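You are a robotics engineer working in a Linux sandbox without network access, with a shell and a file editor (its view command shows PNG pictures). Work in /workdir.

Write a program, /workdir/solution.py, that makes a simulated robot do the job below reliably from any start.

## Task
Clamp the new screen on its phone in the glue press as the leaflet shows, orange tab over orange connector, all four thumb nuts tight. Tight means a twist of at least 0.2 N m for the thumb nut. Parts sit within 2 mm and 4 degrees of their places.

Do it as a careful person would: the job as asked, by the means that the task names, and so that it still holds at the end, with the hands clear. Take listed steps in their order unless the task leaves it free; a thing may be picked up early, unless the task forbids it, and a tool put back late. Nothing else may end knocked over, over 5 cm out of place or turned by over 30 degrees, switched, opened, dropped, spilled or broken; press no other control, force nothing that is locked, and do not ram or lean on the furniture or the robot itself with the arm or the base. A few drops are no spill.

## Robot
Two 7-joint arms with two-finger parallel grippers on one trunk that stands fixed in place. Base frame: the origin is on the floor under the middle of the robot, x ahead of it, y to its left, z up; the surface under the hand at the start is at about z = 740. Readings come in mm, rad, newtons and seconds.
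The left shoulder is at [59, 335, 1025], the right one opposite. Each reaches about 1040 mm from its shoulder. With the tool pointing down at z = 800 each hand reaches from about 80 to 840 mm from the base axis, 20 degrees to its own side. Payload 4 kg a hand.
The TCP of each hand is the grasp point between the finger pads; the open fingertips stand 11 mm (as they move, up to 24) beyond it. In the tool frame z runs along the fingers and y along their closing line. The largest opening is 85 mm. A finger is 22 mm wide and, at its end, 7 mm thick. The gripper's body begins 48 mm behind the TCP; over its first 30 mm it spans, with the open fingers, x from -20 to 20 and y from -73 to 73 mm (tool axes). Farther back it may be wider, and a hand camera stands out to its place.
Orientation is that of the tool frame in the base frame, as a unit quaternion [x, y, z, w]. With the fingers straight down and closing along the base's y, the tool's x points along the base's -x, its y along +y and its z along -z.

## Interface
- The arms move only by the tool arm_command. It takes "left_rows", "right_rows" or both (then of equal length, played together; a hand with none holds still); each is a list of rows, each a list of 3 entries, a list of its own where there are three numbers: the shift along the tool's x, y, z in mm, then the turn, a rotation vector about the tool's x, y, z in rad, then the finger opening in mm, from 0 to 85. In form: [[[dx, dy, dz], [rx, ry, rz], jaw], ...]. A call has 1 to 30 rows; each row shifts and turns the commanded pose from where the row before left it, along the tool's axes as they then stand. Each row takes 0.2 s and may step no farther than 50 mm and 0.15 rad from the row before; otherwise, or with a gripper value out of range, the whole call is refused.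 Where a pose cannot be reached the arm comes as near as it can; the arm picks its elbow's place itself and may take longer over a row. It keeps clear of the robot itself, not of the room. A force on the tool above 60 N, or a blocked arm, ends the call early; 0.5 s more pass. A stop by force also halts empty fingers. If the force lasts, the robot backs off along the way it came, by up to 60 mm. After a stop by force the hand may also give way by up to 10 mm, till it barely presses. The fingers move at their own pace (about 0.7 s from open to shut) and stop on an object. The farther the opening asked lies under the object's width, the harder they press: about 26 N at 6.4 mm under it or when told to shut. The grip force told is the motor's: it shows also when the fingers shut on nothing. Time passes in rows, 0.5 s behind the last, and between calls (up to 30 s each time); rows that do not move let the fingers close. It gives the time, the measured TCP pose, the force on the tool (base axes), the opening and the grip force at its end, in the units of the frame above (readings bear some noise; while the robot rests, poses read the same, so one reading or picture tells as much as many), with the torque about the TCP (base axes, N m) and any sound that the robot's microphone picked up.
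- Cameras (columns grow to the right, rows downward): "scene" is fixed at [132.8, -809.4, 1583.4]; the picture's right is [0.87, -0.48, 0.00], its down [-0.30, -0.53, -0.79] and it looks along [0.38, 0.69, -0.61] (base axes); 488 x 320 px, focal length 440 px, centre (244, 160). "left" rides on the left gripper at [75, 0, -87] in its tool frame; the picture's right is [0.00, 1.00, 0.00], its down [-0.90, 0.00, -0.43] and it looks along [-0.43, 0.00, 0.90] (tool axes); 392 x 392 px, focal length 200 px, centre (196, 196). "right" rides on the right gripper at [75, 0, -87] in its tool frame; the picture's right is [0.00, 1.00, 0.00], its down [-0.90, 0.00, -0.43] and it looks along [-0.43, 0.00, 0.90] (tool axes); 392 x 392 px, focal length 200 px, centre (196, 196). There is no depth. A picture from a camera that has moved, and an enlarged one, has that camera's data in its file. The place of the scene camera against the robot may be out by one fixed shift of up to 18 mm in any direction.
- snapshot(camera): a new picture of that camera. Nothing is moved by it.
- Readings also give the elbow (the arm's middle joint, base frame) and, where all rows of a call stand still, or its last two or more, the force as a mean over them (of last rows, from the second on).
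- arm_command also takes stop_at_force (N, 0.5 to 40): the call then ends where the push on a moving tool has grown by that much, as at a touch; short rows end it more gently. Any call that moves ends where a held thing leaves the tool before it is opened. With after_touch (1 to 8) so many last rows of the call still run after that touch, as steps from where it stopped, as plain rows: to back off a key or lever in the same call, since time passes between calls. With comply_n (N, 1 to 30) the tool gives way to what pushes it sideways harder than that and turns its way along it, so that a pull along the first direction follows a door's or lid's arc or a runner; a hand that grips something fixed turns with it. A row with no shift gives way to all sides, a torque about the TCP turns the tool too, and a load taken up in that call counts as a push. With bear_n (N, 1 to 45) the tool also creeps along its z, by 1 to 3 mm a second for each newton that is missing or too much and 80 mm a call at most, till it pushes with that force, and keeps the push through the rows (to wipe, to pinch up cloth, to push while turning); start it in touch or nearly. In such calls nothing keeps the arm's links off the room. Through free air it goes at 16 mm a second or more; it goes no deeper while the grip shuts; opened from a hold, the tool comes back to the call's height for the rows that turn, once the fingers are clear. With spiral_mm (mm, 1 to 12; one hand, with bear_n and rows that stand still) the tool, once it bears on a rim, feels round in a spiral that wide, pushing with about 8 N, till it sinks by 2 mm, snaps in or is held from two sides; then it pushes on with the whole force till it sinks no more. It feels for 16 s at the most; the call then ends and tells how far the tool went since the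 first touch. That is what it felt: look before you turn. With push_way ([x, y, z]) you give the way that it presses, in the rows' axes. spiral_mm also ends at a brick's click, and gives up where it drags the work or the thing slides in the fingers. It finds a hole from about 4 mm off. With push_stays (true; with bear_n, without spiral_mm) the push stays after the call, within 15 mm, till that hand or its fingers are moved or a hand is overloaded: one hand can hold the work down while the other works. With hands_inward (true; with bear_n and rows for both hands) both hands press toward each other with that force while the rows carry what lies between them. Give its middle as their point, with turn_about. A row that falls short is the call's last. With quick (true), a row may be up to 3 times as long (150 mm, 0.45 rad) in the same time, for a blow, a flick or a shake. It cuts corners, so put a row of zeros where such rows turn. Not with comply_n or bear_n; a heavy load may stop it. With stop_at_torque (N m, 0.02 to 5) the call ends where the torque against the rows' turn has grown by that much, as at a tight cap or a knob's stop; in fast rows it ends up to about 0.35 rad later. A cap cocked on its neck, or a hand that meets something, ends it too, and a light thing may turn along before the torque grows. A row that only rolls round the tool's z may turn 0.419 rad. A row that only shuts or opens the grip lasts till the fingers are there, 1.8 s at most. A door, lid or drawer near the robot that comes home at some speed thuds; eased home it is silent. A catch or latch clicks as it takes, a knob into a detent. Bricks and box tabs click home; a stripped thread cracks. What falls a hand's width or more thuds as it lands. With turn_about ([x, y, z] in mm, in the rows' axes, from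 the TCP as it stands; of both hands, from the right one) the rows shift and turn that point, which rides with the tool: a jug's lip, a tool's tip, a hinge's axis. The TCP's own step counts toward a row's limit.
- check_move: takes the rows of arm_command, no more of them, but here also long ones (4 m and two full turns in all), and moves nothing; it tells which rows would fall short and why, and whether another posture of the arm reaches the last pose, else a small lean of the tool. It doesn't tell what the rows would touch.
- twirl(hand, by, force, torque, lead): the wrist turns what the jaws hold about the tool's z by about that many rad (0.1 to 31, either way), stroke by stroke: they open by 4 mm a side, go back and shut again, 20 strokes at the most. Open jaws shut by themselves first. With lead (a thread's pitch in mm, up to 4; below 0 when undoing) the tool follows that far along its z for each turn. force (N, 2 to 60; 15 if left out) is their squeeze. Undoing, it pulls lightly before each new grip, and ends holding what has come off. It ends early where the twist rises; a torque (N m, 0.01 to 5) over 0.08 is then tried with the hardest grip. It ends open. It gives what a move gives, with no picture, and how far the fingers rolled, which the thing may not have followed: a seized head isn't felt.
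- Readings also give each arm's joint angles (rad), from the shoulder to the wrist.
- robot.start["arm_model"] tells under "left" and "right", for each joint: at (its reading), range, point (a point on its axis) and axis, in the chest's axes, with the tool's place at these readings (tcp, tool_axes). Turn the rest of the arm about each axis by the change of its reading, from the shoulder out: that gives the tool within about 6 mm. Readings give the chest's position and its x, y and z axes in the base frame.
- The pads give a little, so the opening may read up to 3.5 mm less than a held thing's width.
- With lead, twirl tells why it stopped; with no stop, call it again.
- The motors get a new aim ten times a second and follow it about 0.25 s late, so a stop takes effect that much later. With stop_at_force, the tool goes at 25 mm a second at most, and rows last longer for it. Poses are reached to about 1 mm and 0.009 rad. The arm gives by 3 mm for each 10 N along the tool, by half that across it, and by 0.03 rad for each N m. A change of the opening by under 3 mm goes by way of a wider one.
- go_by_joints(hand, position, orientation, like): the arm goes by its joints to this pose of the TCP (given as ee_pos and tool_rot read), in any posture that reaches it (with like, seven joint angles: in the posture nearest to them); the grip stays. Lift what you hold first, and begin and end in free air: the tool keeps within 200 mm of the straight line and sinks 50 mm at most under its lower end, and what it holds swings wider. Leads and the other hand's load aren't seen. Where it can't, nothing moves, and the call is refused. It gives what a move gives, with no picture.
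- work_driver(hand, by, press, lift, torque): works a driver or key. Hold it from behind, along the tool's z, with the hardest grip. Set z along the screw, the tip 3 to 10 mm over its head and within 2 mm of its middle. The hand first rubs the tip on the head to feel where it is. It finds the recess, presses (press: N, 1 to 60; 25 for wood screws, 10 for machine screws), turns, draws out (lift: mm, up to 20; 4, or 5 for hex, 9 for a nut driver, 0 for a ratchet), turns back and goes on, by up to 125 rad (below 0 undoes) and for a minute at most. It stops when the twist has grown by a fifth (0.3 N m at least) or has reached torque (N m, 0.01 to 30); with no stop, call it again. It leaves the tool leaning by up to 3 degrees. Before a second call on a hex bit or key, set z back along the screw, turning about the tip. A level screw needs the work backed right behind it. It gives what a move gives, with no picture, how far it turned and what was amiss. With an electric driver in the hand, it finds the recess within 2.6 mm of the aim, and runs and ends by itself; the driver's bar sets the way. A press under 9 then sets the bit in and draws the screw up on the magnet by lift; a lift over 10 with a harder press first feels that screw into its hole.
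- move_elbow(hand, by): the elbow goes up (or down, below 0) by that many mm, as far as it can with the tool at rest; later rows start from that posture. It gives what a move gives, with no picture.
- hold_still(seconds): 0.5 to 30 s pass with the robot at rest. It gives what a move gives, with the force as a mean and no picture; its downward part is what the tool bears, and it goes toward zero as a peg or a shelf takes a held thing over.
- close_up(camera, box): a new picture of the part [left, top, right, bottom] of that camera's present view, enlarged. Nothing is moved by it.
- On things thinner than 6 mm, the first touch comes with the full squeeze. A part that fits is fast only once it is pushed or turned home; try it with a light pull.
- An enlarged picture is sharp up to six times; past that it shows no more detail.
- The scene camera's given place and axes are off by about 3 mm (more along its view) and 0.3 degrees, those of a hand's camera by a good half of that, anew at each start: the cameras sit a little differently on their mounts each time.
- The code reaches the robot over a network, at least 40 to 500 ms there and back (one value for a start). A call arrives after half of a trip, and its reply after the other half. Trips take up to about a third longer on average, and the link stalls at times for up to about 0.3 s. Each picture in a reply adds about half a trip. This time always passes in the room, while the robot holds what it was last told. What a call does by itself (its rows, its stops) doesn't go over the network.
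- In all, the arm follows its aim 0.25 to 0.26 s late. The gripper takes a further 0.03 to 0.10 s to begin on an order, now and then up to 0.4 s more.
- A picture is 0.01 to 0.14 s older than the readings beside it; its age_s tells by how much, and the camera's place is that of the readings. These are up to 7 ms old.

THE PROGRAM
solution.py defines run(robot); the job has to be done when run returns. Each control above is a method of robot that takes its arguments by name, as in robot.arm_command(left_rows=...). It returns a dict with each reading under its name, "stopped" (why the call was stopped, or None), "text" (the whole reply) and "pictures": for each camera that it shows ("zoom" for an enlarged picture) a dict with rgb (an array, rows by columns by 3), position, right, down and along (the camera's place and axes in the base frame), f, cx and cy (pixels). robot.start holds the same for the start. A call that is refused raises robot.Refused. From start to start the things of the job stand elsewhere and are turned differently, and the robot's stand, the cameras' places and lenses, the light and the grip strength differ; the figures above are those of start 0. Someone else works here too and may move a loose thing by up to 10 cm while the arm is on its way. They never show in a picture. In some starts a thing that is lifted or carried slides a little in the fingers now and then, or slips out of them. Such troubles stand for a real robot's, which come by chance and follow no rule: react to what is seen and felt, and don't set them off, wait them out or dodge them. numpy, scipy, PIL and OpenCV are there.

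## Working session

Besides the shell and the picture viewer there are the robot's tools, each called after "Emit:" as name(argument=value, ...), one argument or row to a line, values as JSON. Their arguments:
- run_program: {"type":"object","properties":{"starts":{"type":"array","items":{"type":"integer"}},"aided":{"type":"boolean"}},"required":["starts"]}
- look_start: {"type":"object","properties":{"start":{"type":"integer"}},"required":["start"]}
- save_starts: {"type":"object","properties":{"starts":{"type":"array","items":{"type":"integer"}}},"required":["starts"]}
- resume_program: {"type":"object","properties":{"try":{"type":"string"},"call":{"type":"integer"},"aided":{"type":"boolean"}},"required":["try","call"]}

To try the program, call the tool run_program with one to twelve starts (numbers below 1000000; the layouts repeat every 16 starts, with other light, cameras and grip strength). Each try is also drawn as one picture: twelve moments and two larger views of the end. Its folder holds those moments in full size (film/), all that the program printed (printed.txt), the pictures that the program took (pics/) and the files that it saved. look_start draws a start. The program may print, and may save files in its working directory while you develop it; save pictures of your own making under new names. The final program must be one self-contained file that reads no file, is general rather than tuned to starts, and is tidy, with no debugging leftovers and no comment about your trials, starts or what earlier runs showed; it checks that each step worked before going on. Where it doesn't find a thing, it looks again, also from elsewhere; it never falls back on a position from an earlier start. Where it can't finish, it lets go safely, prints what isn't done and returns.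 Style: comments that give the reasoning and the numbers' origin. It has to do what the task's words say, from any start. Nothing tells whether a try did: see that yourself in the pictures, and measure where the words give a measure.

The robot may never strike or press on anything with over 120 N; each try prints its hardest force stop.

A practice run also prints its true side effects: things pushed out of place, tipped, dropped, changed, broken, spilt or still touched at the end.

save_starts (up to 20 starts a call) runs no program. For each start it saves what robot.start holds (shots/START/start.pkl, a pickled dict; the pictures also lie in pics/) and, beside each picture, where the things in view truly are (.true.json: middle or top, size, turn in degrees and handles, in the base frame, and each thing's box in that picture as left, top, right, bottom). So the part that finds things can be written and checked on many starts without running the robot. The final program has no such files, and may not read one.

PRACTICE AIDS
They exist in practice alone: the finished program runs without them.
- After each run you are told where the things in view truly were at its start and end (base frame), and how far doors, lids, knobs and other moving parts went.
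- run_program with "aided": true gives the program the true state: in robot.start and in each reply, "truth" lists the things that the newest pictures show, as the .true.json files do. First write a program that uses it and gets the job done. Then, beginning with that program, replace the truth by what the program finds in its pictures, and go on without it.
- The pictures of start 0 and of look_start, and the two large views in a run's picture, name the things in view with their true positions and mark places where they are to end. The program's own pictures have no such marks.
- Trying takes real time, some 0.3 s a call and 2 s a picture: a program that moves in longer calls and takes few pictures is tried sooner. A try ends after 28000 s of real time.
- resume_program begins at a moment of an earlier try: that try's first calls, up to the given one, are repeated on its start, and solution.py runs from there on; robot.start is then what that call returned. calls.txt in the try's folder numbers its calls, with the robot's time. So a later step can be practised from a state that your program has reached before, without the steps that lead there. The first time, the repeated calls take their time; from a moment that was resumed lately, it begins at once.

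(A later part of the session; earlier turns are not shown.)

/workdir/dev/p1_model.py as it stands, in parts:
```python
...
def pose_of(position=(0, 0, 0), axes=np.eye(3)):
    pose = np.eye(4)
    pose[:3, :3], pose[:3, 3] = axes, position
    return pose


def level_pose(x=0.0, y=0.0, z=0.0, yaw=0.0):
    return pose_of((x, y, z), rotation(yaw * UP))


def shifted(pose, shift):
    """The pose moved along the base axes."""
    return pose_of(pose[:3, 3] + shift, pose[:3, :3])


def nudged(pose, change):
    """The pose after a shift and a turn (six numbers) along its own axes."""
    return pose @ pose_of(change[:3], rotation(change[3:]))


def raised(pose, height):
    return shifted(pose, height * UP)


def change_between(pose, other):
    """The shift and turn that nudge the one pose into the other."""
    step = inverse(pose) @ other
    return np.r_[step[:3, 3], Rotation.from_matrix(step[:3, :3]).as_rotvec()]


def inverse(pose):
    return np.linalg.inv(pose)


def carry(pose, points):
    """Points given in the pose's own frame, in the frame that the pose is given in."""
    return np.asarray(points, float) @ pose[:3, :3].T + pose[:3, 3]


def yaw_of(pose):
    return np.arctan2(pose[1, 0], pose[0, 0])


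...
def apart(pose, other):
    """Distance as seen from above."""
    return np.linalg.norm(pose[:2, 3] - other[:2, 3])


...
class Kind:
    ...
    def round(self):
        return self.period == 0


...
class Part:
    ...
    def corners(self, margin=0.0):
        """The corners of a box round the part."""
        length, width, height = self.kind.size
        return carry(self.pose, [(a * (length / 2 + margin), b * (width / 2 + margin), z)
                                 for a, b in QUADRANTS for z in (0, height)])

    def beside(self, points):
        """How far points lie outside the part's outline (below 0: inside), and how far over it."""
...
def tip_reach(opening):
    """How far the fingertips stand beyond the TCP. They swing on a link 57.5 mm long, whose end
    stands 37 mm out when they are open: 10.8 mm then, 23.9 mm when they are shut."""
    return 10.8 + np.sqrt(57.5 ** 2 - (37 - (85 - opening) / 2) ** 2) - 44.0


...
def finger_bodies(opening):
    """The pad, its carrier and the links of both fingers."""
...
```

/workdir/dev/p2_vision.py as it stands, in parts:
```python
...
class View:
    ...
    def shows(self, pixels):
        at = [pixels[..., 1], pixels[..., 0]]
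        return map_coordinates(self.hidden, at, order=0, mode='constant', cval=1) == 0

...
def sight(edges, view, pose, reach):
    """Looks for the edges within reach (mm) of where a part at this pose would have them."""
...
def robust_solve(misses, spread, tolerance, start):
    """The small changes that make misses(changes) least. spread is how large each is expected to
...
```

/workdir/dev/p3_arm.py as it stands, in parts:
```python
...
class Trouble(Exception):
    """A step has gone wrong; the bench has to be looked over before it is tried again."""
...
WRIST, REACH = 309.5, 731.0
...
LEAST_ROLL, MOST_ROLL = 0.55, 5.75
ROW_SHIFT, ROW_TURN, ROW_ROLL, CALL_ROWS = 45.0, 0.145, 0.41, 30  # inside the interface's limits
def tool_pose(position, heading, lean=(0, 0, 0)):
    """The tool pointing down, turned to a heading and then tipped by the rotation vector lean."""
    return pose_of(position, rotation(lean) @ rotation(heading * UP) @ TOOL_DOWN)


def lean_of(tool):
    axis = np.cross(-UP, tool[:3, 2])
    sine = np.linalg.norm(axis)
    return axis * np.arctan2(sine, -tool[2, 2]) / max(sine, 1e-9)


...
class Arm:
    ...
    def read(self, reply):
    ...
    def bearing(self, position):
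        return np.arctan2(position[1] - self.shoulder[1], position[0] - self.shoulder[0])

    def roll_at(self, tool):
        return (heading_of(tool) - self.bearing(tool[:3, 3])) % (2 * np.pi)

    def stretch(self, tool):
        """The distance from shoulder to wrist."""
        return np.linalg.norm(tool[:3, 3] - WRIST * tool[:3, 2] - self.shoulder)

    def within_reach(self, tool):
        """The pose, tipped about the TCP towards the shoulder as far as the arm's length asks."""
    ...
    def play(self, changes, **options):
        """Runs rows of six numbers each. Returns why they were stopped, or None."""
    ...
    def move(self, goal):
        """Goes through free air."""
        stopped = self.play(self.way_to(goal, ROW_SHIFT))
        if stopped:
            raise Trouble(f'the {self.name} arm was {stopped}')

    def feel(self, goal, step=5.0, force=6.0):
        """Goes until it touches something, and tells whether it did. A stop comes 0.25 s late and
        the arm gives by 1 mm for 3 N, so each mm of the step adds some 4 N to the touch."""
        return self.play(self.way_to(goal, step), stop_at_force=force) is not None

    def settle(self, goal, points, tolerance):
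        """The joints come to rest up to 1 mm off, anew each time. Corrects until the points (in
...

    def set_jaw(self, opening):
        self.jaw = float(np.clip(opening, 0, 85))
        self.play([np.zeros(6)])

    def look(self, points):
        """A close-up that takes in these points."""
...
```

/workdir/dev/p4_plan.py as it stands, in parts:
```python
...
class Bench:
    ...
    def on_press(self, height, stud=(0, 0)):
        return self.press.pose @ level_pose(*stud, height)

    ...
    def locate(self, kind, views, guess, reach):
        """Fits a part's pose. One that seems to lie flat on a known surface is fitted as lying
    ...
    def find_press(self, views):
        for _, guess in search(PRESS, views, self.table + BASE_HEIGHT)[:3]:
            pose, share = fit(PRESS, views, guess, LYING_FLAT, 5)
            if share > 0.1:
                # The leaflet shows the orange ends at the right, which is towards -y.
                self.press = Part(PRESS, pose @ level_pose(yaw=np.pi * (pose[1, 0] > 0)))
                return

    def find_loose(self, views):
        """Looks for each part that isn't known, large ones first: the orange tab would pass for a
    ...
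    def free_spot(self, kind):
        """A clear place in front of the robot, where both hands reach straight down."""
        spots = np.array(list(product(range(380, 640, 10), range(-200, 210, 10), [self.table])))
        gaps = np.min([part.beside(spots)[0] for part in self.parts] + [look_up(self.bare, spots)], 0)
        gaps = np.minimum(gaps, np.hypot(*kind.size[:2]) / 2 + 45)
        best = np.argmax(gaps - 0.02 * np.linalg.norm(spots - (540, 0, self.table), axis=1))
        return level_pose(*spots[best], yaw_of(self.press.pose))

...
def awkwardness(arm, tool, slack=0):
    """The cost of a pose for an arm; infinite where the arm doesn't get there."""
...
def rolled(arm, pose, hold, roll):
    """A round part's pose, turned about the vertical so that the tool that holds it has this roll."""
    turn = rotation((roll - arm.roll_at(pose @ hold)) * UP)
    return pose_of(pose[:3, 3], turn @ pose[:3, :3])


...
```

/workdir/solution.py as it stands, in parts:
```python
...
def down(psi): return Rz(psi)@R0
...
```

```bash
cd /workdir; cat > dev/p5_job.py <<'E'
# ------------------------------------------------------------------------------------------------
# The job
# ------------------------------------------------------------------------------------------------

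FIRM, LIGHT = 9.0, 3.5  # the opening asked lies this far under a part's width: 26 N and about 10 N
SNUG, TIGHT = 0.12, 0.30  # N m. The task asks for 0.2, and the torque reading is good to 0.03.
# Where to try next, along and across the press, when a part doesn't go in.
RETRIES = [(0, 0), (0, 0), (0.5, 0), (-0.5, 0), (0, 0.5), (0, -0.5)]


class Job:
    def __init__(self, robot):
        self.robot = robot
        self.arms = self.left, self.right = Arm(robot, 'left'), Arm(robot, 'right')
        self.bench = Bench()
        self.active = None  # the arm that is out over the bench
        self.surveys = 0
        self.tight = []

    # ---- Getting about -------------------------------------------------------------------------

    def park(self, arm):
        """Up and in, before the arm's own shoulder: clear of the other arm's ground."""
        spot = (390, 370, 1000) if arm is self.left else (350, -480, 1000)
        if apart(arm.pose, pose_of(spot)) > 30:
            roll = np.clip(arm.roll, 1.0, 5.3)
            self.travel(arm, tool_pose(spot, arm.bearing(spot) + roll))

    def use(self, arm):
        if self.active is not arm:
            self.park(self.right if arm is self.left else self.left)
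            self.active = arm

    def travel(self, arm, goal, hang=60.0):
        """Goes to a pose, or straight above it, at a height where all that hangs so far under the
        TCP clears the things on the bench."""
        height = (self.bench.top if self.bench.press else 900) + hang
        if arm.pose[2, 3] < height - 3:
            arm.move(raised(arm.pose, height - arm.pose[2, 3]))
        arm.move(raised(goal, max(height - goal[2, 3], 0)))
        arm.raise_elbow()

    # ---- Looking the bench over ----------------------------------------------------------------

    def survey(self):
        """Pictures of the whole bench from 390 mm above it. Each new survey is made from other
        places, so that what was hidden or lay in a glare shows."""
        forward, aside = [(0, 0), (45, -60), (-70, 40)][self.surveys % 3]
        self.surveys += 1
        stations = [(self.left, 325), (self.left, 55), (self.right, -185)]
        views = []
        for arm, y in stations[::-1] if self.active is self.right else stations:
            self.use(arm)
            arm.jaw = 60.0
            self.travel(arm, tool_pose((590 + forward, y + aside, 1040), 1.5 * np.pi))
            # The upper half of the picture is free of fingers and looks nearly straight down.
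            views += [arm.close_up((left, 0, left + 220, 220)) for left in (0, 172)]
        return views

    def rivet_views(self, arm):
        """Close-ups of the press from three sides, at three heights."""
        self.use(arm)
        press, views = self.bench.press, []
        stands = [(1.2, 125, -25), (3.1, 110, 0), (5.0, 140, 25)]
        for roll, height, aside in stands[::-1] if arm.roll > np.pi else stands:
            spot = press.pose[:3, 3] + height * UP
            tool = arm.within_reach(tool_pose(spot, arm.bearing(spot) + roll))
            self.travel(arm, nudged(tool, (-45, aside, 0, 0, 0, 0)))
            views.append(arm.look(press.corners(5)))
        return views

    def touch_press(self, arm):
        """The height of the press's base, felt with shut fingers: a picture alone can't tell it
        from a shift of the camera along its view."""
        spot = self.bench.press.pose[:3, 3] + tip_reach(0) * UP
        tool = arm.within_reach(tool_pose(spot, arm.bearing(spot) + arm.roll))
        arm.jaw = 0.0
        self.travel(arm, tool)
        if arm.feel(raised(tool, 6)):
            arm.move(raised(arm.pose, 4))
        if not arm.feel(raised(tool, -15), step=1, force=3):
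            raise Trouble('the press is not where it was seen')
        return min(carry(arm.pose, body.reshape(-1, 3))[:, 2].min() for body in finger_bodies(0))

    def calibrate(self):
        """Finds how both cameras sit on their hands, and the press's exact place, from its rivets."""
        press = self.bench.press
        views = self.rivet_views(self.right) + self.rivet_views(self.left)
        height = self.touch_press(self.left)
        self.bench.table = height - BASE_HEIGHT
        guess = raised(press.pose, height - press.pose[2, 3])
        sightings = []
        for view in views:
            seen_at, _ = fit(PRESS, [view], guess, (3, 3, 3, 0.005, 0.005, 0.02), 5)
            sightings.append(sight(RIVET_EDGES, view, seen_at, 1.0))

        def misses(changes):
            for arm, change in zip(self.arms, changes[3:].reshape(2, 6)):
                arm.camera.mount = nudged(NOMINAL_MOUNT, change)
            press.pose = guess @ level_pose(changes[0], changes[1], 0, changes[2])
            return np.concatenate([sighting.misses(press.pose) for sighting in sightings])

        # The cameras are said to be off by some 2 mm and 0.2 degrees.
        spread = np.r_[5, 5, 0.03, np.tile([1.5, 1.5, 1.5, 0.004, 0.004, 0.004], 2)]
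        left_over = misses(robust_solve(misses, spread, 0.25, np.zeros(15)))
        if (abs(left_over) < 0.5).sum() < 0.4 * len(views) * len(RIVET_EDGES.points):
            raise Trouble('the rivets of the press are not seen well')

    def get_bearings(self):
        views = self.survey()
        self.bench.find_press(views)
        if not self.bench.press:
            raise Trouble('the press is not found')
        self.calibrate()
        self.bench.find_loose(views)

    def look_again(self):
        self.bench.loose = []
        self.bench.find_loose(self.survey())

    # ---- Picking up ----------------------------------------------------------------------------

    def pick(self, plan, goal):
        """Grips the plan's part after two looks at it. Returns the plan as it was carried out."""
        arm, part, bench = plan.arm, plan.part, self.bench
        kind = part.kind
        self.use(arm)
        arm.jaw = kind.grip + FINGER_ROOM
        self.travel(arm, part.pose @ plan.hold)
        views = [arm.look(part.corners(15))]
        part.pose, share = bench.locate(kind, views, part.pose, 8)
        if share < SEEN:
            raise Trouble(f'the {kind.name} is no longer where it was')
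        plan = best_plan(bench, [arm], part, goal)
        if plan is None:
            raise Trouble(f'there is no room to grip the {kind.name}')
        if np.linalg.norm(change_between(arm.pose, part.pose @ plan.hold)[3:]) > 0.05:
            self.travel(arm, part.pose @ plan.hold)

        if arm.feel(raised(part.pose @ plan.hold, kind.size[2] + 4)):
            raise Trouble(f'something is in the way to the {kind.name}')
        views.append(arm.look(part.corners(6)))
        before = part.pose
        part.pose, share = bench.locate(kind, views, before, 2.5)
        if fit(kind, views[-1:], part.pose, (0.3, 0.3, 0.3, 0.003, 0.003, 0.003), 1.5)[1] < SEEN:
            raise Trouble(f'the {kind.name} has been moved')
        grip = part.pose @ plan.hold
        if arm.feel(grip, step=3, force=4):
            if arm.pose[2, 3] > grip[2, 3] + 2.5:
                raise Trouble(f'a finger has met something beside the {kind.name}')
            grip = raised(grip, arm.pose[2, 3] - grip[2, 3] + 1)
        arm.settle(grip, [(0, 0, 0)], 0.2 if kind is SCREEN else 0.7)
        arm.set_jaw(kind.grip - FIRM)
        self.check_grip(arm, kind)
        plan.hold = inverse(part.pose) @ arm.pose
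        return plan

    @staticmethod
    def check_grip(arm, kind):
        # The pads give, so the opening may read up to 3.5 mm less than the part's width.
        if not -4 < arm.width - kind.grip < 2:
            raise Trouble(f'the {kind.name} is not in the fingers')

    # ---- Putting in place ----------------------------------------------------------------------

    def measure_hold(self, plan, height=None):
        """Looks how the part sits in the fingers. Its height is given where it rests on something."""
        arm, kind = plan.arm, plan.part.kind
        self.check_grip(arm, kind)
        view = arm.look(Part(kind, arm.pose @ inverse(plan.hold)).corners(5))
        guess = view.tool @ inverse(plan.hold)
        # The pads fix it across them; it can slide along them and tip about the closing line.
        spread = np.array([2, 2, 1.5, 0.02, 0.02, 0.03] if kind.round or kind is PLATE else
                          [3, 0.7, 1.5, 0.005, 0.05, 0.01])
        if height is not None:
            guess, spread[2] = raised(guess, height - guess[2, 3]), 0.1
        pose, share = fit(kind, [view], guess, spread, 4)
        if share < SEEN:
            raise Trouble(f'the {kind.name} has slipped in the fingers')
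        plan.hold = inverse(pose) @ view.tool

    def height_over_goal(self, plan):
        return (plan.arm.pose @ inverse(plan.hold))[2, 3] - plan.goal[2, 3]

    def line_up(self, plan, height, offset=(0, 0)):
        """Brings the held part to a height over its goal."""
        arm, kind = plan.arm, plan.part.kind
        tool = raised(plan.goal @ level_pose(*offset), height) @ plan.hold
        if arm.feel(tool):
            self.check_grip(arm, kind)
        ends = [(0, 0, 0)] if kind.round else [(-45, 0, 0), (45, 0, 0)]
        arm.settle(tool, carry(inverse(plan.hold), ends), 0.2 if kind is SCREEN else 0.3)

    def bring_over(self, plan, entry):
        """Carries the part to just over the height at which it meets its guides."""
        arm = plan.arm
        self.travel(arm, plan.goal @ plan.hold, hang=plan.hold[2, 3] + 14)
        self.measure_hold(plan)
        if arm.feel(raised(plan.goal, entry + 3) @ plan.hold):
            self.check_grip(arm, plan.part.kind)
            raise Trouble(f'the {plan.part.kind.name} has met something on its way down')
        self.measure_hold(plan)

    def lower(self, plan, entry):
        """Lowers the part until it rests at its goal; lifts it and tries again if it sits up."""
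        arm, kind = plan.arm, plan.part.kind
        for offset in RETRIES:
            self.line_up(plan, entry + 1.2, offset)
            past = raised(plan.goal, max(entry - 3, -2.5)) @ plan.hold
            if not arm.feel(shifted(past, (arm.pose - past)[:3, 3] * (1, 1, 0)), step=1, force=3):
                # It is in its guides now, where it may rub a little.
                arm.feel(raised(arm.pose, -self.height_over_goal(plan) - 2.5), step=1.5, force=6)
            self.check_grip(arm, kind)
            if self.height_over_goal(plan) < (0.55 if kind is SCREEN else 1.0):
                return
            arm.feel(raised(arm.pose, max(entry + 2 - self.height_over_goal(plan), 1)))
            self.measure_hold(plan)
        raise Trouble(f'the {kind.name} does not go into its place')

    def let_go(self, plan):
        """Opens, draws back, and looks whether the part lies at its goal."""
        arm, part, kind = plan.arm, plan.part, plan.part.kind
        part.pose = arm.pose @ inverse(plan.hold)
        arm.set_jaw(kind.grip + FINGER_ROOM - 2)
        arm.move(raised(arm.pose, kind.size[2] + 8))
        view = arm.look(part.corners(5))
        pose, share = fit(kind, [view], plan.goal, (2, 2, 0.7, 0.01, 0.01, 0.03), 3)
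        if share < SEEN:
            raise Trouble(f'the {kind.name} is not seen in its place')
        part.pose = pose
        off = change_between(plan.goal, pose)
        return np.hypot(*off[:2]) < 1.2 and abs(off[2]) < 1.0 and np.linalg.norm(off[3:]) < 0.03

    def set_aside(self, part):
        """Moves a part to a clear place from which either hand can take it."""
        spot = self.bench.free_spot(part.kind)
        plan = best_plan(self.bench, self.arms, part, spot)
        if plan is None:
            raise Trouble(f'the {part.kind.name} cannot be gripped where it lies')
        plan = self.pick(plan, spot)
        self.bring_over(plan, 0)
        self.lower(plan, 0)
        self.let_go(plan)

    def take(self, kind, goal):
        """Grips the loose part of this kind that is easiest to bring to the goal."""
        for _ in range(2):
            parts = [part for part in self.bench.loose if part.kind is kind]
            if not parts:
                raise Trouble(f'no {kind.name} is found')
            plans = [best_plan(self.bench, self.arms, part, goal) for part in parts]
            if any(plans):
                return self.pick(min(filter(None, plans), key=lambda plan: plan.cost), goal)
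            self.set_aside(parts[0])
        raise Trouble(f'the {kind.name} cannot be brought to its place')

    def put(self, kind, goal, entry):
        """Puts a part at a goal, where it meets its guides at the height entry above it."""
        plan = self.take(kind, goal)
        self.bring_over(plan, entry)
        self.lower(plan, entry)
        if not self.let_go(plan):
            raise Trouble(f'the {kind.name} does not lie right')
        self.bench.loose.remove(plan.part)
        self.bench.placed.append(plan.part)

    def clear_round_press(self, plate):
        """Sets aside the small parts that would be hard to get at once the plate is on."""
        for part in [part for part in self.bench.loose if part.kind.round]:
            if plate.beside(part.pose[:3, 3])[0] < 45:
                spot = self.bench.free_spot(part.kind)
                now, later = [best_plan(self.bench, self.arms, part, spot, more) for more in ([], [plate])]
                if now and (later is None or later.cost > now.cost + 1):
                    self.set_aside(part)

    # ---- The nuts ------------------------------------------------------------------------------

    def start_nut(self, stud):
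        """Sets a nut on a stud and turns it until it has taken the thread."""
        goal = self.bench.on_press(STUD_HEIGHT, stud)
        plan = self.take(NUT, goal)
        arm = plan.arm
        self.bring_over(plan, 0)
        for offset in RETRIES:
            self.line_up(plan, 1.2, offset)
            arm.feel(raised(arm.pose, -self.height_over_goal(plan) - 2.5), step=1, force=3)
            self.check_grip(arm, NUT)
            self.measure_hold(plan, goal[2, 3])
            if apart(arm.pose @ inverse(plan.hold), plan.goal @ level_pose(*offset)) < 0.6:
                turn = min(arm.free_turn(goal), 2.5)
                arm.play([np.zeros(6)] * 2 + arm.turning(goal, turn, ROW_TURN), bear_n=4)
                # A nut that is on the thread holds against a light pull.
                if arm.feel(raised(arm.pose, 4), step=1, force=3):
                    self.check_grip(arm, NUT)
                    break
            else:
                arm.feel(raised(arm.pose, 3))
        else:
            raise Trouble('a thumb nut does not take the thread')
        arm.set_jaw(NUT.grip + FINGER_ROOM)
        plan.part.pose = goal
        self.bench.loose.remove(plan.part)
        self.bench.placed.append(plan.part)

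    def turning_grip(self, nut):
        """The arm, lean and range of rolls that give the longest strokes about a nut's axis."""
        choices = []
        for arm, lean in product(self.arms, (0, LEANS[-1])):
            height = tip_reach(NUT.grip) * np.cos(lean) + FINGER_HALF_WIDTH * np.sin(lean)
            hold = tool_pose((0, 0, height), 0, (0, lean, 0))
            rolls = [roll for roll in np.linspace(LEAST_ROLL + 0.01, MOST_ROLL - 0.01, 53)
                     if awkwardness(arm, rolled(arm, nut.pose, hold, roll) @ hold) < 1]
            if rolls:
                merit = np.ptp(rolls) + 0.05 * (arm is self.active) - 0.1 * lean
                choices.append((merit, arm, hold, max(rolls), np.ptp(rolls)))
        if not choices:
            raise Trouble('a stud is out of reach')
        return max(choices, key=lambda choice: choice[0])[1:]

    def tighten(self, nut, torque):
        """Turns a nut stroke by stroke until it resists with the torque. Returns how far it went."""
        arm, hold, first, sweep = self.turning_grip(nut)
        fast = torque < TIGHT
        if not fast:
            first, sweep = min(first, np.pi + 0.75), min(sweep, 1.5)
        self.use(arm)
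        arm.jaw = NUT.grip + FINGER_ROOM
        self.travel(arm, rolled(arm, nut.pose, hold, first) @ hold)
        if arm.feel(rolled(arm, nut.pose, hold, first) @ hold):
            raise Trouble('the fingers do not get round a thumb nut')
        turned = 0.0
        while turned < 2 * np.pi * 11:  # the thread above a buffer is 8 turns long
            arm.settle(rolled(arm, nut.pose, hold, first) @ hold, [(0, 0, 0)], 0.5)
            arm.set_jaw(NUT.grip - (LIGHT if fast else FIRM))
            self.check_grip(arm, NUT)
            roll = arm.roll
            stopped = arm.play(arm.turning(nut.pose, sweep, ROW_ROLL if fast else 0.06), stop_at_torque=torque)
            twist, stroke = arm.torque[2], roll - arm.roll
            turned += stroke
            nut.pose = raised(nut.pose, -PITCH * stroke / (2 * np.pi))
            arm.set_jaw(NUT.grip + FINGER_ROOM)
            if stopped:
                return turned
            arm.play(arm.turning(nut.pose, -stroke, ROW_ROLL))
        raise Trouble('a thumb nut turns without getting tight')

    # ---- The whole -----------------------------------------------------------------------------

    def layer(self, kind):
        return next(part for part in self.bench.placed if part.kind is kind)

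    def steps(self):
        """The leaflet's steps, as (what is done, how). Each layer is aimed at the one below it as
        that was seen to lie; the heights are those of the parts."""
        bench = self.bench

        def on(kind, height):
            below = self.layer(kind).pose
            return level_pose(*below[:2, 3], bench.press.pose[2, 3] + height, yaw_of(below))

        def on_mould(height):  # the mould may lie either way round
            pose = on(MOULD, height)
            return pose @ level_pose(yaw=np.pi * (pose[:2, 0] @ bench.press.pose[:2, 0] < 0))

        phone = MOULD_FLOOR
        screen = phone + PHONE_FLOOR
        pad = screen + SCREEN.size[2]
        plate = pad + PAD.size[2]
        buffer = plate + PLATE.size[2]
        yield 'look the bench over', self.get_bearings
        yield 'mould into the press', lambda: self.put(MOULD, bench.on_press(0), GUIDE_HEIGHT)
        yield 'phone into the mould', lambda: self.put(PHONE, on_mould(phone), MOULD.size[2] - phone)
        yield 'screen onto the phone', lambda: self.put(SCREEN, on(PHONE, screen), PHONE.size[2] - PHONE_FLOOR)
        yield 'pad onto the screen', lambda: self.put(PAD, on(SCREEN, pad), 0)
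        yield 'make room round the press', lambda: self.clear_round_press(Part(PLATE, bench.on_press(plate)))
        yield 'plate onto the studs', lambda: self.put(PLATE, bench.on_press(plate), STUD_HEIGHT - plate)
        # The studs farthest from the right arm come first, while there is a choice of parts.
        studs = sorted(STUDS, key=lambda stud: (-stud[1], stud[0]))
        for stud in studs:
            yield 'buffer onto a stud', lambda stud=stud: self.put(BUFFER, bench.on_press(buffer, stud), STUD_HEIGHT - buffer)
        for stud in studs:
            yield 'nut onto a stud', lambda stud=stud: self.start_nut(stud)
        for torque in (SNUG, TIGHT, TIGHT):
            for stud in STUDS:
                yield 'tighten', lambda stud=stud, torque=torque: print('turned', self.tighten(self.nut_on(stud), torque))

    def nut_on(self, stud):
        return min((part for part in self.bench.placed if part.kind is NUT),
                   key=lambda nut: apart(nut.pose, self.bench.on_press(0, stud)))


def run(robot):
    job = Job(robot)
    for name, step in job.steps():
        step()
    job.park(job.active)
E
python3 - <<'E'
s=open('/workdir/dev/p3_arm.py').read()
s=s.replace('''    def set_jaw(self''','''    def turning(self, axis, angle, step):
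        """Rows that turn the tool clockwise, as seen from above, about a pose's vertical."""
        upright = np.linalg.norm(lean_of(self.pose)) < 0.02
        count = int(abs(angle) / min(step, ROW_ROLL if upright else ROW_TURN)) + 1
        if upright and apart(self.pose, axis) < 1:  # a pure roll may be faster than other rows
            return [np.array([0, 0, 0, 0, 0, angle / count])] * count
        count = max(count, int(abs(angle) / ROW_TURN) + 1)
        pivot = pose_of(axis[:3, 3])
        turned = pivot @ level_pose(yaw=-angle / count) @ inverse(pivot) @ self.pose
        return [change_between(self.pose, turned)] * count

    def free_turn(self, axis):
        """How far the tool can turn clockwise about a pose's vertical."""
        pivot = pose_of(axis[:3, 3])
        for angle in np.arange(0, self.roll - LEAST_ROLL, 0.05):
            if self.stretch(pivot @ level_pose(yaw=-angle) @ inverse(pivot) @ self.pose) > REACH:
                return angle
        return self.roll - LEAST_ROLL

    def raise_elbow(self):
        """The elbow drifts outward in some moves, where it could meet the wall; this brings it
        back to the top of its circle about the line from shoulder to wrist."""
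        line = self.pose[:3, 3] - WRIST * self.pose[:3, 2] - self.shoulder
        line /= np.linalg.norm(line)
        spoke = self.elbow - self.shoulder
        spoke -= (spoke @ line) * line
        sag = np.linalg.norm(spoke) * np.hypot(*line[:2]) - spoke[2]
        if sag > 0.25 * np.linalg.norm(spoke):
            self.read(self.robot.move_elbow(hand=self.name, by=float(sag)))

    def set_jaw(self''')
open('/workdir/dev/p3_arm.py','w').write(s)
E
cat > dev/hooks.py <<'E'

# ================= development hooks (never in the final file) =================
import pickle, time as _time, traceback, os, base64
np.set_printoptions(precision=2, suppress=True, linewidth=200)
DEV = dict(calls=0, t=0.0, step='', log=[], t0=_time.time())
def _sh(p): return f'{p[:3,3]} yaw {np.degrees(yaw_of(p)):.2f} tilt {np.degrees(p[:2,2])}'
class _Robot:
    def __init__(s, r): s.r = r; s.start = r.start; s.Refused = r.Refused
    def __getattr__(s, n):
        f = getattr(s.r, n)
        def g(**k):
            DEV['calls'] += 1
            rep = f(**k)
            if 'time_s' in rep: DEV['t'] = rep['time_s']
            if n not in ('close_up', 'snapshot'):
                h = k.get('hand') or ('left' if 'left_rows' in k else 'right')
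                o = {a: b for a, b in k.items() if not a.endswith('rows')}
                rows = k.get(h + '_rows', [])
                st = rep['stopped']
                if VERBOSE or (st and 'as much as was asked' not in st) or n != 'arm_command':
                    print(f"    #{DEV['calls']} t{DEV['t']:.1f} {n[:6]} {h[0]} n{len(rows)} {o} p{np.array(rep[h+'_ee_pos'])} w{rep[h+'_grip_width']} g{rep[h+'_grip_force']} F{np.array(rep[h+'_contact_force'])} T{np.array(rep[h+'_wrist_torque'])} el{np.round(rep[h+'_elbow'])} q7 {rep[h+'_joint angles'][6]}", (st or '')[:110], {a: b for a, b in rep.items() if not a.startswith(('left', 'right', 'chest', 'time_s', 'text', 'stopped', 'pictures', 'truth'))} or '')
            return rep
        return g
_close_up = Arm.close_up
def close_up(self, box):
    v = _close_up(self, box); v.n = DEV['calls']; v.hand = self.name
    return v
Arm.close_up = close_up
_fit = fit
def fit(kind, views, guess, spread, reach=7.0):
    pose, share = _fit(kind, views, guess, spread, reach)
    if VERBOSE or share < 0.7: print(f"   fit {kind.name} v{[v.n for v in views]} {_sh(pose)} share {share:.2f} moved {change_between(guess,pose)[:3]}")
    DEV['log'].append(dict(step=DEV['step'], kind=kind.name, views=[v.n for v in views], guess=guess, spread=spread, reach=reach, pose=pose, share=share))
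    for v in views:
        if not getattr(v, 'saved', False):
            v.saved = True
            DEV.setdefault('views', {})[v.n] = dict(rgb=np.round(v.rgb * v.camera.level).astype(np.uint8), level=v.camera.level, focus=v.focus, centre=v.centre, stated=v.stated_tool, hidden=np.packbits(v.hidden), opening=v.opening, hand=v.hand)
    return pose, share
_best_plan = best_plan
def best_plan(bench, arms, part, goal, obstacles=()):
    p = _best_plan(bench, arms, part, goal, obstacles)
    if VERBOSE or p is None: print('   plan', part.kind.name, part.pose[:2,3], p and f'{p.arm.name} cost {p.cost:.2f} lean {np.degrees(np.linalg.norm(lean_of(p.hold))):.0f} hold {p.hold[:3,3]} rolls {p.arm.roll_at(part.pose@p.hold):.2f} {p.arm.roll_at(p.goal@p.hold):.2f}')
    return p
_KINDS = {k.name: k for k in (PRESS, BOARD, *NEEDED)}
def _state(job):
    b = job.bench; pk = lambda p: p and (p.kind.name, p.pose)
    d = {k: v for k, v in vars(job).items() if k not in ('robot', 'arms', 'left', 'right', 'bench', 'active')}
    return dict(job=d, table=b.table, press=pk(b.press), board=pk(b.board), loose=[pk(p) for p in b.loose], placed=[pk(p) for p in b.placed],
                room=None if b.room is None else np.clip(b.room, -100, 100)[::2, ::2].astype(np.int8), bare=None if b.bare is None else np.clip(b.bare, -100, 120)[::2, ::2].astype(np.int8),
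                active=job.active and job.active.name, arms=[dict(jaw=a.jaw, cam=dict(vars(a.camera)), lens={k: (v[:, :1, :1] if k == 'rgb' else v) for k, v in a.lens.items()}) for a in job.arms], calls=DEV['calls'])
def _restore(job, s):
    b = job.bench; up = lambda p: p and Part(_KINDS[p[0]], p[1])
    vars(job).update(s['job']); b.table = s['table']; b.press = up(s['press']); b.board = up(s['board']); b.loose = [up(p) for p in s['loose']]; b.placed = [up(p) for p in s['placed']]
    big = lambda m: None if m is None else np.kron(m, np.ones((2, 2)))
    b.room, b.bare = big(s['room']), big(s['bare'])
    job.active = s['active'] and getattr(job, s['active'])
    for a, d in zip(job.arms, s['arms']): a.jaw = d['jaw']; vars(a.camera).update(d['cam'])
    DEV['calls'] = s['calls']
_steps = Job.steps
STATES = {}
def _dump(job):
    pickle.dump(dict(log=DEV['log'], views=DEV.get('views', {}), states=STATES, cams={a.name: dict(vars(a.camera)) for a in job.arms}), open('log.pkl', 'wb'))
def steps(self):
    DEV['job'] = self
    if RESUME: _restore(self, RESUME[1])
    for i, (name, step) in enumerate(_steps(self)):
        if RESUME and i < RESUME[0]: continue
        if i > UNTIL: return
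        def wrapped_step(i=i, name=name, step=step):
            DEV['step'] = f'{i} {name}'; STATES.setdefault(i, _state(self))
            print(f"== {i} {name} call {DEV['calls']} t {DEV['t']:.0f} real {_time.time()-DEV['t0']:.0f} cpu {_time.process_time():.0f}")
            try:
                r = step()
            except Trouble as e:
                print('  TROUBLE', e, 'call', DEV['calls']); raise
            STATES[i + 1] = _state(self)
            if i == 0:
                print('  table', round(self.bench.table, 2), 'mounts', [change_between(NOMINAL_MOUNT, a.camera.mount) * [1, 1, 1, 1e3, 1e3, 1e3] for a in self.arms])
                for p in self.bench.parts: print('  ', p.kind.name, _sh(p.pose))
            elif self.bench.placed and i < 15: print('   ->', self.bench.placed[-1].kind.name, change_between(self.bench.press.pose, self.bench.placed[-1].pose)[:3], _sh(self.bench.placed[-1].pose))
            return r
        yield name, wrapped_step
Job.steps = steps
_run = run
def run(robot):
    if RESUME and 'left' not in robot.start.get('pictures', {}):
        robot.start['pictures'] = {n: dict(d['lens'], rgb=np.zeros((392, 392, 3))) for n, d in zip(('left', 'right'), RESUME[1]['arms'])}
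    try:
        _run(_Robot(robot))
    except Exception:
        print(traceback.format_exc()[-1500:])
    finally:
        print(f"END call {DEV['calls']} t {DEV['t']:.0f} real {_time.time()-DEV['t0']:.0f}")
        if 'job' in DEV: _dump(DEV['job'])
E
cat > dev/build.py <<'E'
"""build.py final | dev [v=1] [until=N] [resume=runs/xxx:step] [extra=file]"""
import sys,pickle,base64,zlib,glob
o=dict(a.split('=') for a in sys.argv[2:])
src=''.join(open(f'/workdir/dev/{p}.py').read() for p in('p1_model','p2_vision','p3_arm','p4_plan','p5_job'))
if sys.argv[1]=='dev':
    src+=f"\nVERBOSE={o.get('v',0)}\nUNTIL={o.get('until',999)}\nRESUME=None\n"
    if 'resume' in o:
        run,step=o['resume'].split(':'); run=glob.glob(f'/workdir/runs/{run}*')[0]
        st=pickle.load(open(run+'/log.pkl','rb'))['states'][int(step)]
        src+=f"import pickle,base64,zlib\nRESUME=({step},pickle.loads(zlib.decompress(base64.b64decode({base64.b64encode(zlib.compress(pickle.dumps(st)))!r}))))\n"
        print('resume',run,'call',st['calls'])
    if 'extra' in o: src+=open(o['extra']).read()
    src+=open('/workdir/dev/hooks.py').read()
open('/workdir/solution.py','w').write(src)
compile(src,'solution.py','exec')
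print(len(src.splitlines()),'lines')
E
python3 dev/build.py dev v=1 until=4
```

```text
1488 lines
```

Emit:
run_program(
  starts=[0],
)

```text
start 0: the program ran to its end; ended at 98 s after 33 calls; force stops 0; side effects: none; picture: runs/008_start0/film.png
truly, at the start (base frame, mm): phone mould middle [782.0, 179.0, 748.0], turned -89.0 degrees; open phone middle [640.0, 315.0, 757.0], turned -90.0 degrees; replacement screen middle [550.0, 316.0, 754.0], turned -90.0 degrees; pressure pad middle [549.0, 129.0, 744.0], turned 171.0 degrees; press plate middle [683.0, -119.0, 756.0], turned -100.0 degrees; rubber buffer middle [592.0, -8.0, 745.0], turned -31.0 degrees; rubber buffer middle [546.0, 4.0, 745.0], turned 49.0 degrees; rubber buffer middle [646.0, -223.0, 745.0], turned 11.0 degrees; rubber buffer middle [541.0, 57.0, 745.0], turned 112.0 degrees; thumb nut middle [477.0, 202.0, 747.0], turned 96.0 degrees; thumb nut middle [641.0, 201.0, 747.0], turned -168.0 degrees; thumb nut middle [487.0, -241.0, 747.0], turned 176.0 degrees; thumb nut middle [671.0, -5.0, 747.0], turned -110.0 degrees; screen parts board middle [640.0, 315.0, 746.0], turned -90.0 degrees
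truly, at the end (base frame, mm): phone mould middle [812.0, 145.0, 745.0], turned -90.0 degrees; open phone middle [640.0, 315.0, 757.0], turned -90.0 degrees; replacement screen middle [550.0, 316.0, 754.0], turned -90.0 degrees; pressure pad middle [549.0, 129.0, 744.0], turned 171.0 degrees; press plate middle [683.0, -119.0, 756.0], turned -100.0 degrees; rubber buffer middle [592.0, -8.0, 745.0], turned -31.0 degrees; rubber buffer middle [546.0, 4.0, 745.0], turned 49.0 degrees; rubber buffer middle [646.0, -223.0, 745.0], turned 11.0 degrees; rubber buffer middle [541.0, 57.0, 745.0], turned 112.0 degrees; thumb nut middle [477.0, 202.0, 747.0], turned 96.0 degrees; thumb nut middle [641.0, 201.0, 747.0], turned -168.0 degrees; thumb nut middle [487.0, -241.0, 747.0], turned 176.0 degrees; thumb nut middle [671.0, -5.0, 747.0], turned -110.0 degrees; screen parts board middle [640.0, 315.0, 746.0], turned -90.0 degrees; leaflet middle [960.0, 80.0, 873.0], turned -86.0 degrees; loan phone middle [728.0, -425.0, 814.0], turned -90.0 degrees
.98 742.64] yaw -89.54 tilt [ 4.89 12.34]
   rubber buffer [539.91  55.42 736.05] yaw -90.09 tilt [-0.01  2.38]
   thumb nut [476.5  202.41 739.94] yaw -90.09 tilt [ 0. -0.]
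   thumb nut [670.42  -4.02 739.94] yaw -90.09 tilt [-0. -0.]
   thumb nut [640.91 200.98 739.93] yaw -90.09 tilt [ 0. -0.]
   thumb nut [ 486.29 -239.95  739.94] yaw -90.09 tilt [0. 0.]
== 1 mould into the press call 28 t 59 real 90 cpu 34
   plan mould [782.35 178.8 ] None
   plan mould [782.35 178.8 ] left cost 4.92 lean 20 hold [22.99  0.   22.95] rolls 1.76 2.32
    #29 t89.8 arm_co l n2 {} p[676.1  99.3 860.6] w70.3 g0.0 F[-0.4  0.1  0.3] T[ 0.01 -0.03  0.02] el[ 412.  249. 1245.] q7 1.85  
    #30 t91.7 arm_co l n6 {} p[781.5 199.2 859.8] w70.3 g0.1 F[1.3 0.6 0. ] T[0.03 0.02 0.02] el[ 468.  321. 1128.] q7 1.456  
   fit mould v[31] [782.35 178.8  741.6 ] yaw 90.57 tilt [-0.29 -3.19] share 0.84 moved [0. 0. 0.]
   fit mould v[31] [782.48 178.68 739.94] yaw 90.31 tilt [ 0. -0.] share 0.62 moved [-0.13 -0.13  0.  ]
   plan mould [782.35 178.8 ] left cost 4.86 lean 20 hold [22.99  0.   22.95] rolls 1.76 2.32
    #32 t97.2 arm_co l n17 {'stop_at_force': 6.0} p[783.1 200.1 780.5] w70.3 g0.0 F[ 0.7  0.7 -0.7] T[-0.01  0.02 -0.02] el[ 471.  336. 1114.] q7 1.484  
   fit mould v[31, 33] [782.35 178.8  741.6 ] yaw 90.57 tilt [-0.29 -3.19] share 0.41 moved [0. 0. 0.]
   fit mould v[31, 33] [782.38 178.71 739.94] yaw 90.42 tilt [ 0. -0.] share 0.26 moved [-0.09 -0.03  0.  ]
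   fit mould v[33] [782.35 178.8  741.6 ] yaw 90.57 tilt [-0.29 -3.19] share 0.00 moved [0. 0. 0.]
  TROUBLE the mould has been moved call 33
Traceback (most recent call last):
  File "solution.py", line 1483, in run
    _run(_Robot(robot))
    ~~~~^^^^^^^^^^^^^^^
  File "solution.py", line 1389, in run
    step()
    ~~~~^^
  File "solution.py", line 1467, in wrapped_step
    r = step()
  File "solution.py", line 1365, in <lambda>
    yield 'mould into the press', lambda: self.put(MOULD, bench.on_press(0), GUIDE_HEIGHT)
                                          ~~~~~~~~^^^^^^^^^^^^^^^^^^^^^^^^^^^^^^^^^^^^^^^^
  File "solution.py", line 1253, in put
    plan = self.take(kind, goal)
  File "solution.py", line 1248, in take
    self.set_aside(parts[0])
    ~~~~~~~~~~~~~~^^^^^^^^^^
  File "solution.py", line 1234, in set_aside
    plan = self.pick(plan, spot)
  File "solution.py", line 1140, in pick
    raise Trouble(f'the {kind.name} has been moved')
<run_path>.Trouble: the mould has been moved

END call 33 t 97 real 125
```

```bash
cd /workdir; wc -l dev/p*.py; cut -c1-190 runs/008_start0/printed.txt | head -90
```

```text
  309 dev/p1_model.py
  278 dev/p2_vision.py
  171 dev/p3_arm.py
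  236 dev/p4_plan.py
  396 dev/p5_job.py
 1390 total
== 0 look the bench over call 0 t 0 real 0 cpu 1
    #1 t3.6 arm_co r n11 {} p[ 351.1 -479.9 1000.4] w85.2 g0.0 F[ 0.  -0.5  0.3] T[ 0.01 -0.01 -0.02] el[  97. -345. 1444.] q7 2.182  
    #2 t10.3 arm_co l n30 {} p[ 580.5  318.2 1039.2] w60.4 g0.1 F[0.  0.3 0.3] T[-0.02  0.01  0.04] el[ 271.  290. 1383.] q7 -1.018  
    #3 t11.6 arm_co l n3 {} p[ 590.4  324.9 1040.6] w60.4 g0.1 F[-0.1  0.  -0.1] T[ 0.01 -0.03  0.01] el[ 280.  277. 1376.] q7 -1.403  
    #6 t14.0 arm_co l n6 {} p[ 590.    54.4 1040. ] w60.4 g0.1 F[0.6 0.3 0. ] T[-0.05  0.05  0.03] el[ 293.  161. 1330.] q7 -1.901  
    #9 t17.8 arm_co l n9 {} p[ 391.4  371.  1000.6] w60.4 g0.1 F[ 0.5  0.5 -0.5] T[ 0.    0.03 -0.03] el[ 113.  310. 1442.] q7 -1.915  
    #10 t21.0 arm_co r n9 {} p[ 589.7 -186.5 1043. ] w60.5 g0.0 F[-0.4 -0.3  0.7] T[-0.02 -0.03 -0.02] el[ 287. -271. 1374.] q7 1.325  
   fit press v[4, 5, 7, 8, 11, 12] [675.79  98.98 752.  ] yaw 89.81 tilt [-0. -0.] share 0.23 moved [0.38 0.01 0.  ]
    #13 t26.6 arm_co r n8 {} p[723.9  90.9 895.6] w60.5 g0.0 F[-0.1  0.2 -0.4] T[-0.02 -0.02 -0.03] el[ 403. -127. 1169.] q7 1.894  
    #15 t30.3 arm_co r n14 {} p[639.6  74.4 861. ] w60.5 g0.1 F[-0.1  0.2  0.5] T[ 0.02 -0.02  0.02] el[ 356. -112. 1231.] q7 0.016  
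    #17 t34.8 arm_co r n14 {} p[688.9 149.8 881.6] w60.5 g0.1 F[-0.1  0.1  0.5] T[ 0.05 -0.01 -0.02] el[ 374.  -79. 1155.] q7 -1.943  
    #19 t39.6 arm_co r n17 {} p[ 351.  -481.4 1001.4] w60.5 g0.1 F[ 1.4  0.3 -0.1] T[ 0.05  0.08 -0.01] el[ 114. -324. 1442.] q7 -1.848  
    #20 t43.4 arm_co l n11 {} p[697.5  53.4 889. ] w60.4 g0.0 F[ 0.3 -0.3 -0.2] T[ 0.    0.01 -0.02] el[ 401.  156. 1196.] q7 -1.817  
    #22 t47.2 arm_co l n14 {} p[634.2 116.4 862.3] w60.4 g0.0 F[-0.3 -0.3 -0.4] T[ 0.03 -0.05  0.  ] el[ 362.  220. 1296.] q7 0.063  
    #24 t51.0 arm_co l n14 {} p[723.8 116.9 875.5] w60.4 g0.0 F[-0.3 -1.1  0. ] T[-0.03 -0.02  0.01] el[ 438.  244. 1194.] q7 1.911  
    #26 t52.4 arm_co l n2 {} p[675.7  98.5 862. ] w0.0 g19.4 F[-0.2 -0.1  0.4] T[ 0.03 -0.03  0.02] el[ 411.  248. 1243.] q7 1.85  
    #27 t56.3 arm_co l n16 {'stop_at_force': 6.0} p[675.8  98.7 781.6] w0.0 g18.6 F[-0.3  0.   1. ] T[-0.02  0.01  0.  ] el[ 427.  247. 1210.] q7 1.833  
    #28 t58.9 arm_co l n21 {'stop_at_force': 3} p[675.9  98.7 776. ] w0.0 g19.4 F[-0.9 -0.5  1.6] T[ 0.    0.01 -0.02] el[ 428.  247. 1211.] q7 1.831 stopped in row 10 (left hand): the force
   fit press v[14] [675.9   98.14 753.57] yaw -90.00 tilt [-0.41  0.02] share 0.66 moved [0.84 0.11 1.63]
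   fit press v[16] [672.98  99.47 754.12] yaw -89.95 tilt [-0.04 -0.04] share 0.52 moved [-0.48 -2.82  2.19]
   fit press v[18] [675.1  101.99 754.05] yaw -89.94 tilt [-0.16 -0.02] share 0.65 moved [-3.01 -0.71  2.11]
   fit press v[21] [675.61  99.39 753.37] yaw -90.17 tilt [ 0.14 -0.43] share 0.60 moved [-0.41 -0.19  1.44]
   fit press v[23] [674.17  99.77 754.1 ] yaw -90.16 tilt [ 0.06 -0.2 ] share 0.62 moved [-0.79 -1.62  2.16]
   fit press v[25] [674.93 100.87 755.27] yaw -90.18 tilt [-0.04  0.16] share 0.72 moved [-1.88 -0.87  3.33]
   fit parts board v[4, 5, 7, 8, 11, 12] [639.19 315.7  739.94] yaw 89.73 tilt [ 0. -0.] share 0.49 moved [ 0.7   0.81 -0.  ]
   fit mould v[8, 5, 7] [782.35 178.8  741.6 ] yaw 90.57 tilt [-0.29 -3.19] share 0.67 moved [-0.84  0.77  1.66]
   fit mould v[8, 5, 7] [783.09 178.9  739.94] yaw 89.08 tilt [-0. -0.] share 0.54 moved [ 0.1  -0.74  0.  ]
   fit phone v[5, 4, 8] [637.31 320.57 771.61] yaw -89.01 tilt [-3.47 -8.7 ] share 0.89 moved [-6.57 -2.19 18.97]
   fit screen v[4, 5, 8] [549.89 316.11 753.54] yaw -90.35 tilt [ 0.74 -0.33] share 0.85 moved [ 0.13 -0.26  0.9 ]
   fit screen v[4, 5, 8] [549.89 316.11 752.64] yaw -90.35 tilt [0. 0.] share 0.84 moved [0. 0. 0.]
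   fit pressure pad v[7, 8, 4] [548.85 129.01 739.46] yaw 170.96 tilt [ 0.65 -0.99] share 1.00 moved [ 0.24  0.03 -0.48]
   fit pressure pad v[7, 8, 4] [548.88 128.91 739.94] yaw 170.96 tilt [ 0. -0.] share 1.00 moved [-0.05  0.1  -0.  ]
   fit press plate v[12, 8, 11] [ 681.83 -118.54  740.1 ] yaw 80.03 tilt [-1.96 -5.62] share 0.61 moved [ -1.37  -1.08 -12.54]
   fit press plate v[12, 8, 11] [ 681.8  -118.41  739.93] yaw 79.61 tilt [0. 0.] share 0.66 moved [ 0.12  0.05 -0.01]
   fit rubber buffer v[12, 11, 7] [ 645.84 -223.75  736.76] yaw -90.19 tilt [-4.4  2.5] share 0.81 moved [ 1.75  0.84 -3.18]
   fit rubber buffer v[12, 11, 7] [590.94  -6.64 740.42] yaw -90.06 tilt [-0.46 -6.09] share 0.79 moved [-0.36 -0.06  0.48]
   fit rubber buffer v[12, 11, 7] [590.9   -7.36 739.94] yaw -90.09 tilt [-0. -0.] share 0.60 moved [ 0.71 -0.04  0.  ]
   fit rubber buffer v[11, 7, 8] [545.31   1.98 742.64] yaw -89.54 tilt [ 4.89 12.34] share 0.80 moved [ 2.36 -0.35  2.71]
   fit rubber buffer v[11, 7, 8] [544.95   0.74 739.94] yaw -90.09 tilt [0. 0.] share 0.35 moved [ 1.23 -0.35  0.  ]
   fit rubber buffer v[7, 8, 12] [539.91  55.42 736.05] yaw -90.09 tilt [-0.01  2.38] share 1.00 moved [ 1.31 -0.27 -3.89]
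   fit thumb nut v[7, 4, 8] [476.05 202.67 739.75] yaw -90.13 tilt [ 2.66 -1.72] share 0.91 moved [ 0.26 -0.26 -0.18]
   fit thumb nut v[7, 4, 8] [476.5  202.41 739.94] yaw -90.09 tilt [ 0. -0.] share 0.89 moved [ 0.26  0.45 -0.  ]
   fit thumb nut v[12, 8, 11] [670.85  -3.28 739.48] yaw -89.99 tilt [-1.9  -5.85] share 0.77 moved [ 0.51  0.08 -0.46]
   fit thumb nut v[12, 8, 11] [670.42  -4.02 739.94] yaw -90.09 tilt [-0. -0.] share 0.73 moved [ 0.74 -0.43 -0.  ]
   fit thumb nut v[8, 5, 4] [640.85 200.87 739.63] yaw -90.09 tilt [0.62 0.54] share 0.79 moved [ -2.47   0.85 -13.01]
   fit thumb nut v[8, 5, 4] [640.91 200.98 739.93] yaw -90.09 tilt [ 0. -0.] share 0.78 moved [-0.11  0.06 -0.  ]
   fit thumb nut v[11, 12, 7] [ 485.83 -240.38  742.31] yaw -89.62 tilt [6.78 7.74] share 1.00 moved [  4.63  -3.92 -10.33]
   fit thumb nut v[11, 12, 7] [ 486.29 -239.95  739.94] yaw -90.09 tilt [0. 0.] share 1.00 moved [-0.43  0.46 -0.  ]
  table 739.94 mounts [array([-0.27, -1.39,  1.53,  0.38, -1.31, -1.62]), array([ 0.53, -1.75,  0.69,  3.15,  0.05,  2.46])]
   press [675.01 100.28 751.94] yaw -90.09 tilt [-0. -0.]
   parts board [639.19 315.7  739.94] yaw 89.73 tilt [ 0. -0.]
   mould [782.35 178.8  741.6 ] yaw 90.57 tilt [-0.29 -3.19]
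   phone [637.31 320.57 771.61] yaw -89.01 tilt [-3.47 -8.7 ]
   screen [549.89 316.11 752.64] yaw -90.35 tilt [0. 0.]
   pressure pad [548.88 128.91 739.94] yaw 170.96 tilt [ 0. -0.]
   press plate [ 681.8  -118.41  739.93] yaw 79.61 tilt [0. 0.]
   rubber buffer [ 645.84 -223.75  736.76] yaw -90.19 tilt [-4.4  2.5]
   rubber buffer [590.94  -6.64 740.42] yaw -90.06 tilt [-0.46 -6.09]
   rubber buffer [545.31   1.98 742.64] yaw -89.54 tilt [ 4.89 12.34]
   rubber buffer [539.91  55.42 736.05] yaw -90.09 tilt [-0.01  2.38]
   thumb nut [476.5  202.41 739.94] yaw -90.09 tilt [ 0. -0.]
   thumb nut [670.42  -4.02 739.94] yaw -90.09 tilt [-0. -0.]
   thumb nut [640.91 200.98 739.93] yaw -90.09 tilt [ 0. -0.]
   thumb nut [ 486.29 -239.95  739.94] yaw -90.09 tilt [0. 0.]
== 1 mould into the press call 28 t 59 real 90 cpu 34
   plan mould [782.35 178.8 ] None
   plan mould [782.35 178.8 ] left cost 4.92 lean 20 hold [22.99  0.   22.95] rolls 1.76 2.32
    #29 t89.8 arm_co l n2 {} p[676.1  99.3 860.6] w70.3 g0.0 F[-0.4  0.1  0.3] T[ 0.01 -0.03  0.02] el[ 412.  249. 1245.] q7 1.85  
    #30 t91.7 arm_co l n6 {} p[781.5 199.2 859.8] w70.3 g0.1 F[1.3 0.6 0. ] T[0.03 0.02 0.02] el[ 468.  321. 1128.] q7 1.456  
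   fit mould v[31] [782.35 178.8  741.6 ] yaw 90.57 tilt [-0.29 -3.19] share 0.84 moved [0. 0. 0.]
   fit mould v[31] [782.48 178.68 739.94] yaw 90.31 tilt [ 0. -0.] share 0.62 moved [-0.13 -0.13  0.  ]
   plan mould [782.35 178.8 ] left cost 4.86 lean 20 hold [22.99  0.   22.95] rolls 1.76 2.32
    #32 t97.2 arm_co l n17 {'stop_at_force': 6.0} p[783.1 200.1 780.5] w70.3 g0.0 F[ 0.7  0.7 -0.7] T[-0.01  0.02 -0.02] el[ 471.  336. 1114.] q7 1.484  
   fit mould v[31, 33] [782.35 178.8  741.6 ] yaw 90.57 tilt [-0.29 -3.19] share 0.41 moved [0. 0. 0.]
   fit mould v[31, 33] [782.38 178.71 739.94] yaw 90.42 tilt [ 0. -0.] share 0.26 moved [-0.09 -0.03  0.  ]
   fit mould v[33] [782.35 178.8  741.6 ] yaw 90.57 tilt [-0.29 -3.19] share 0.00 moved [0. 0. 0.]
  TROUBLE the mould has been moved call 33
Traceback (most recent call last):
  File "solution.py", line 1483, in run
    _run(_Robot(robot))
    ~~~~^^^^^^^^^^^^^^^
  File "solution.py", line 1389, in run
    step()
    ~~~~^^
  File "solution.py", line 1467, in wrapped_step
    r = step()
  File "solution.py", line 1365, in <lambda>
    yield 'mould into the press', lambda: self.put(MOULD, bench.on_press(0), GUIDE_HEIGHT)
                                          ~~~~~~~~^^^^^^^^^^^^^^^^^^^^^^^^^^^^^^^^^^^^^^^^
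  File "solution.py", line 1253, in put
```

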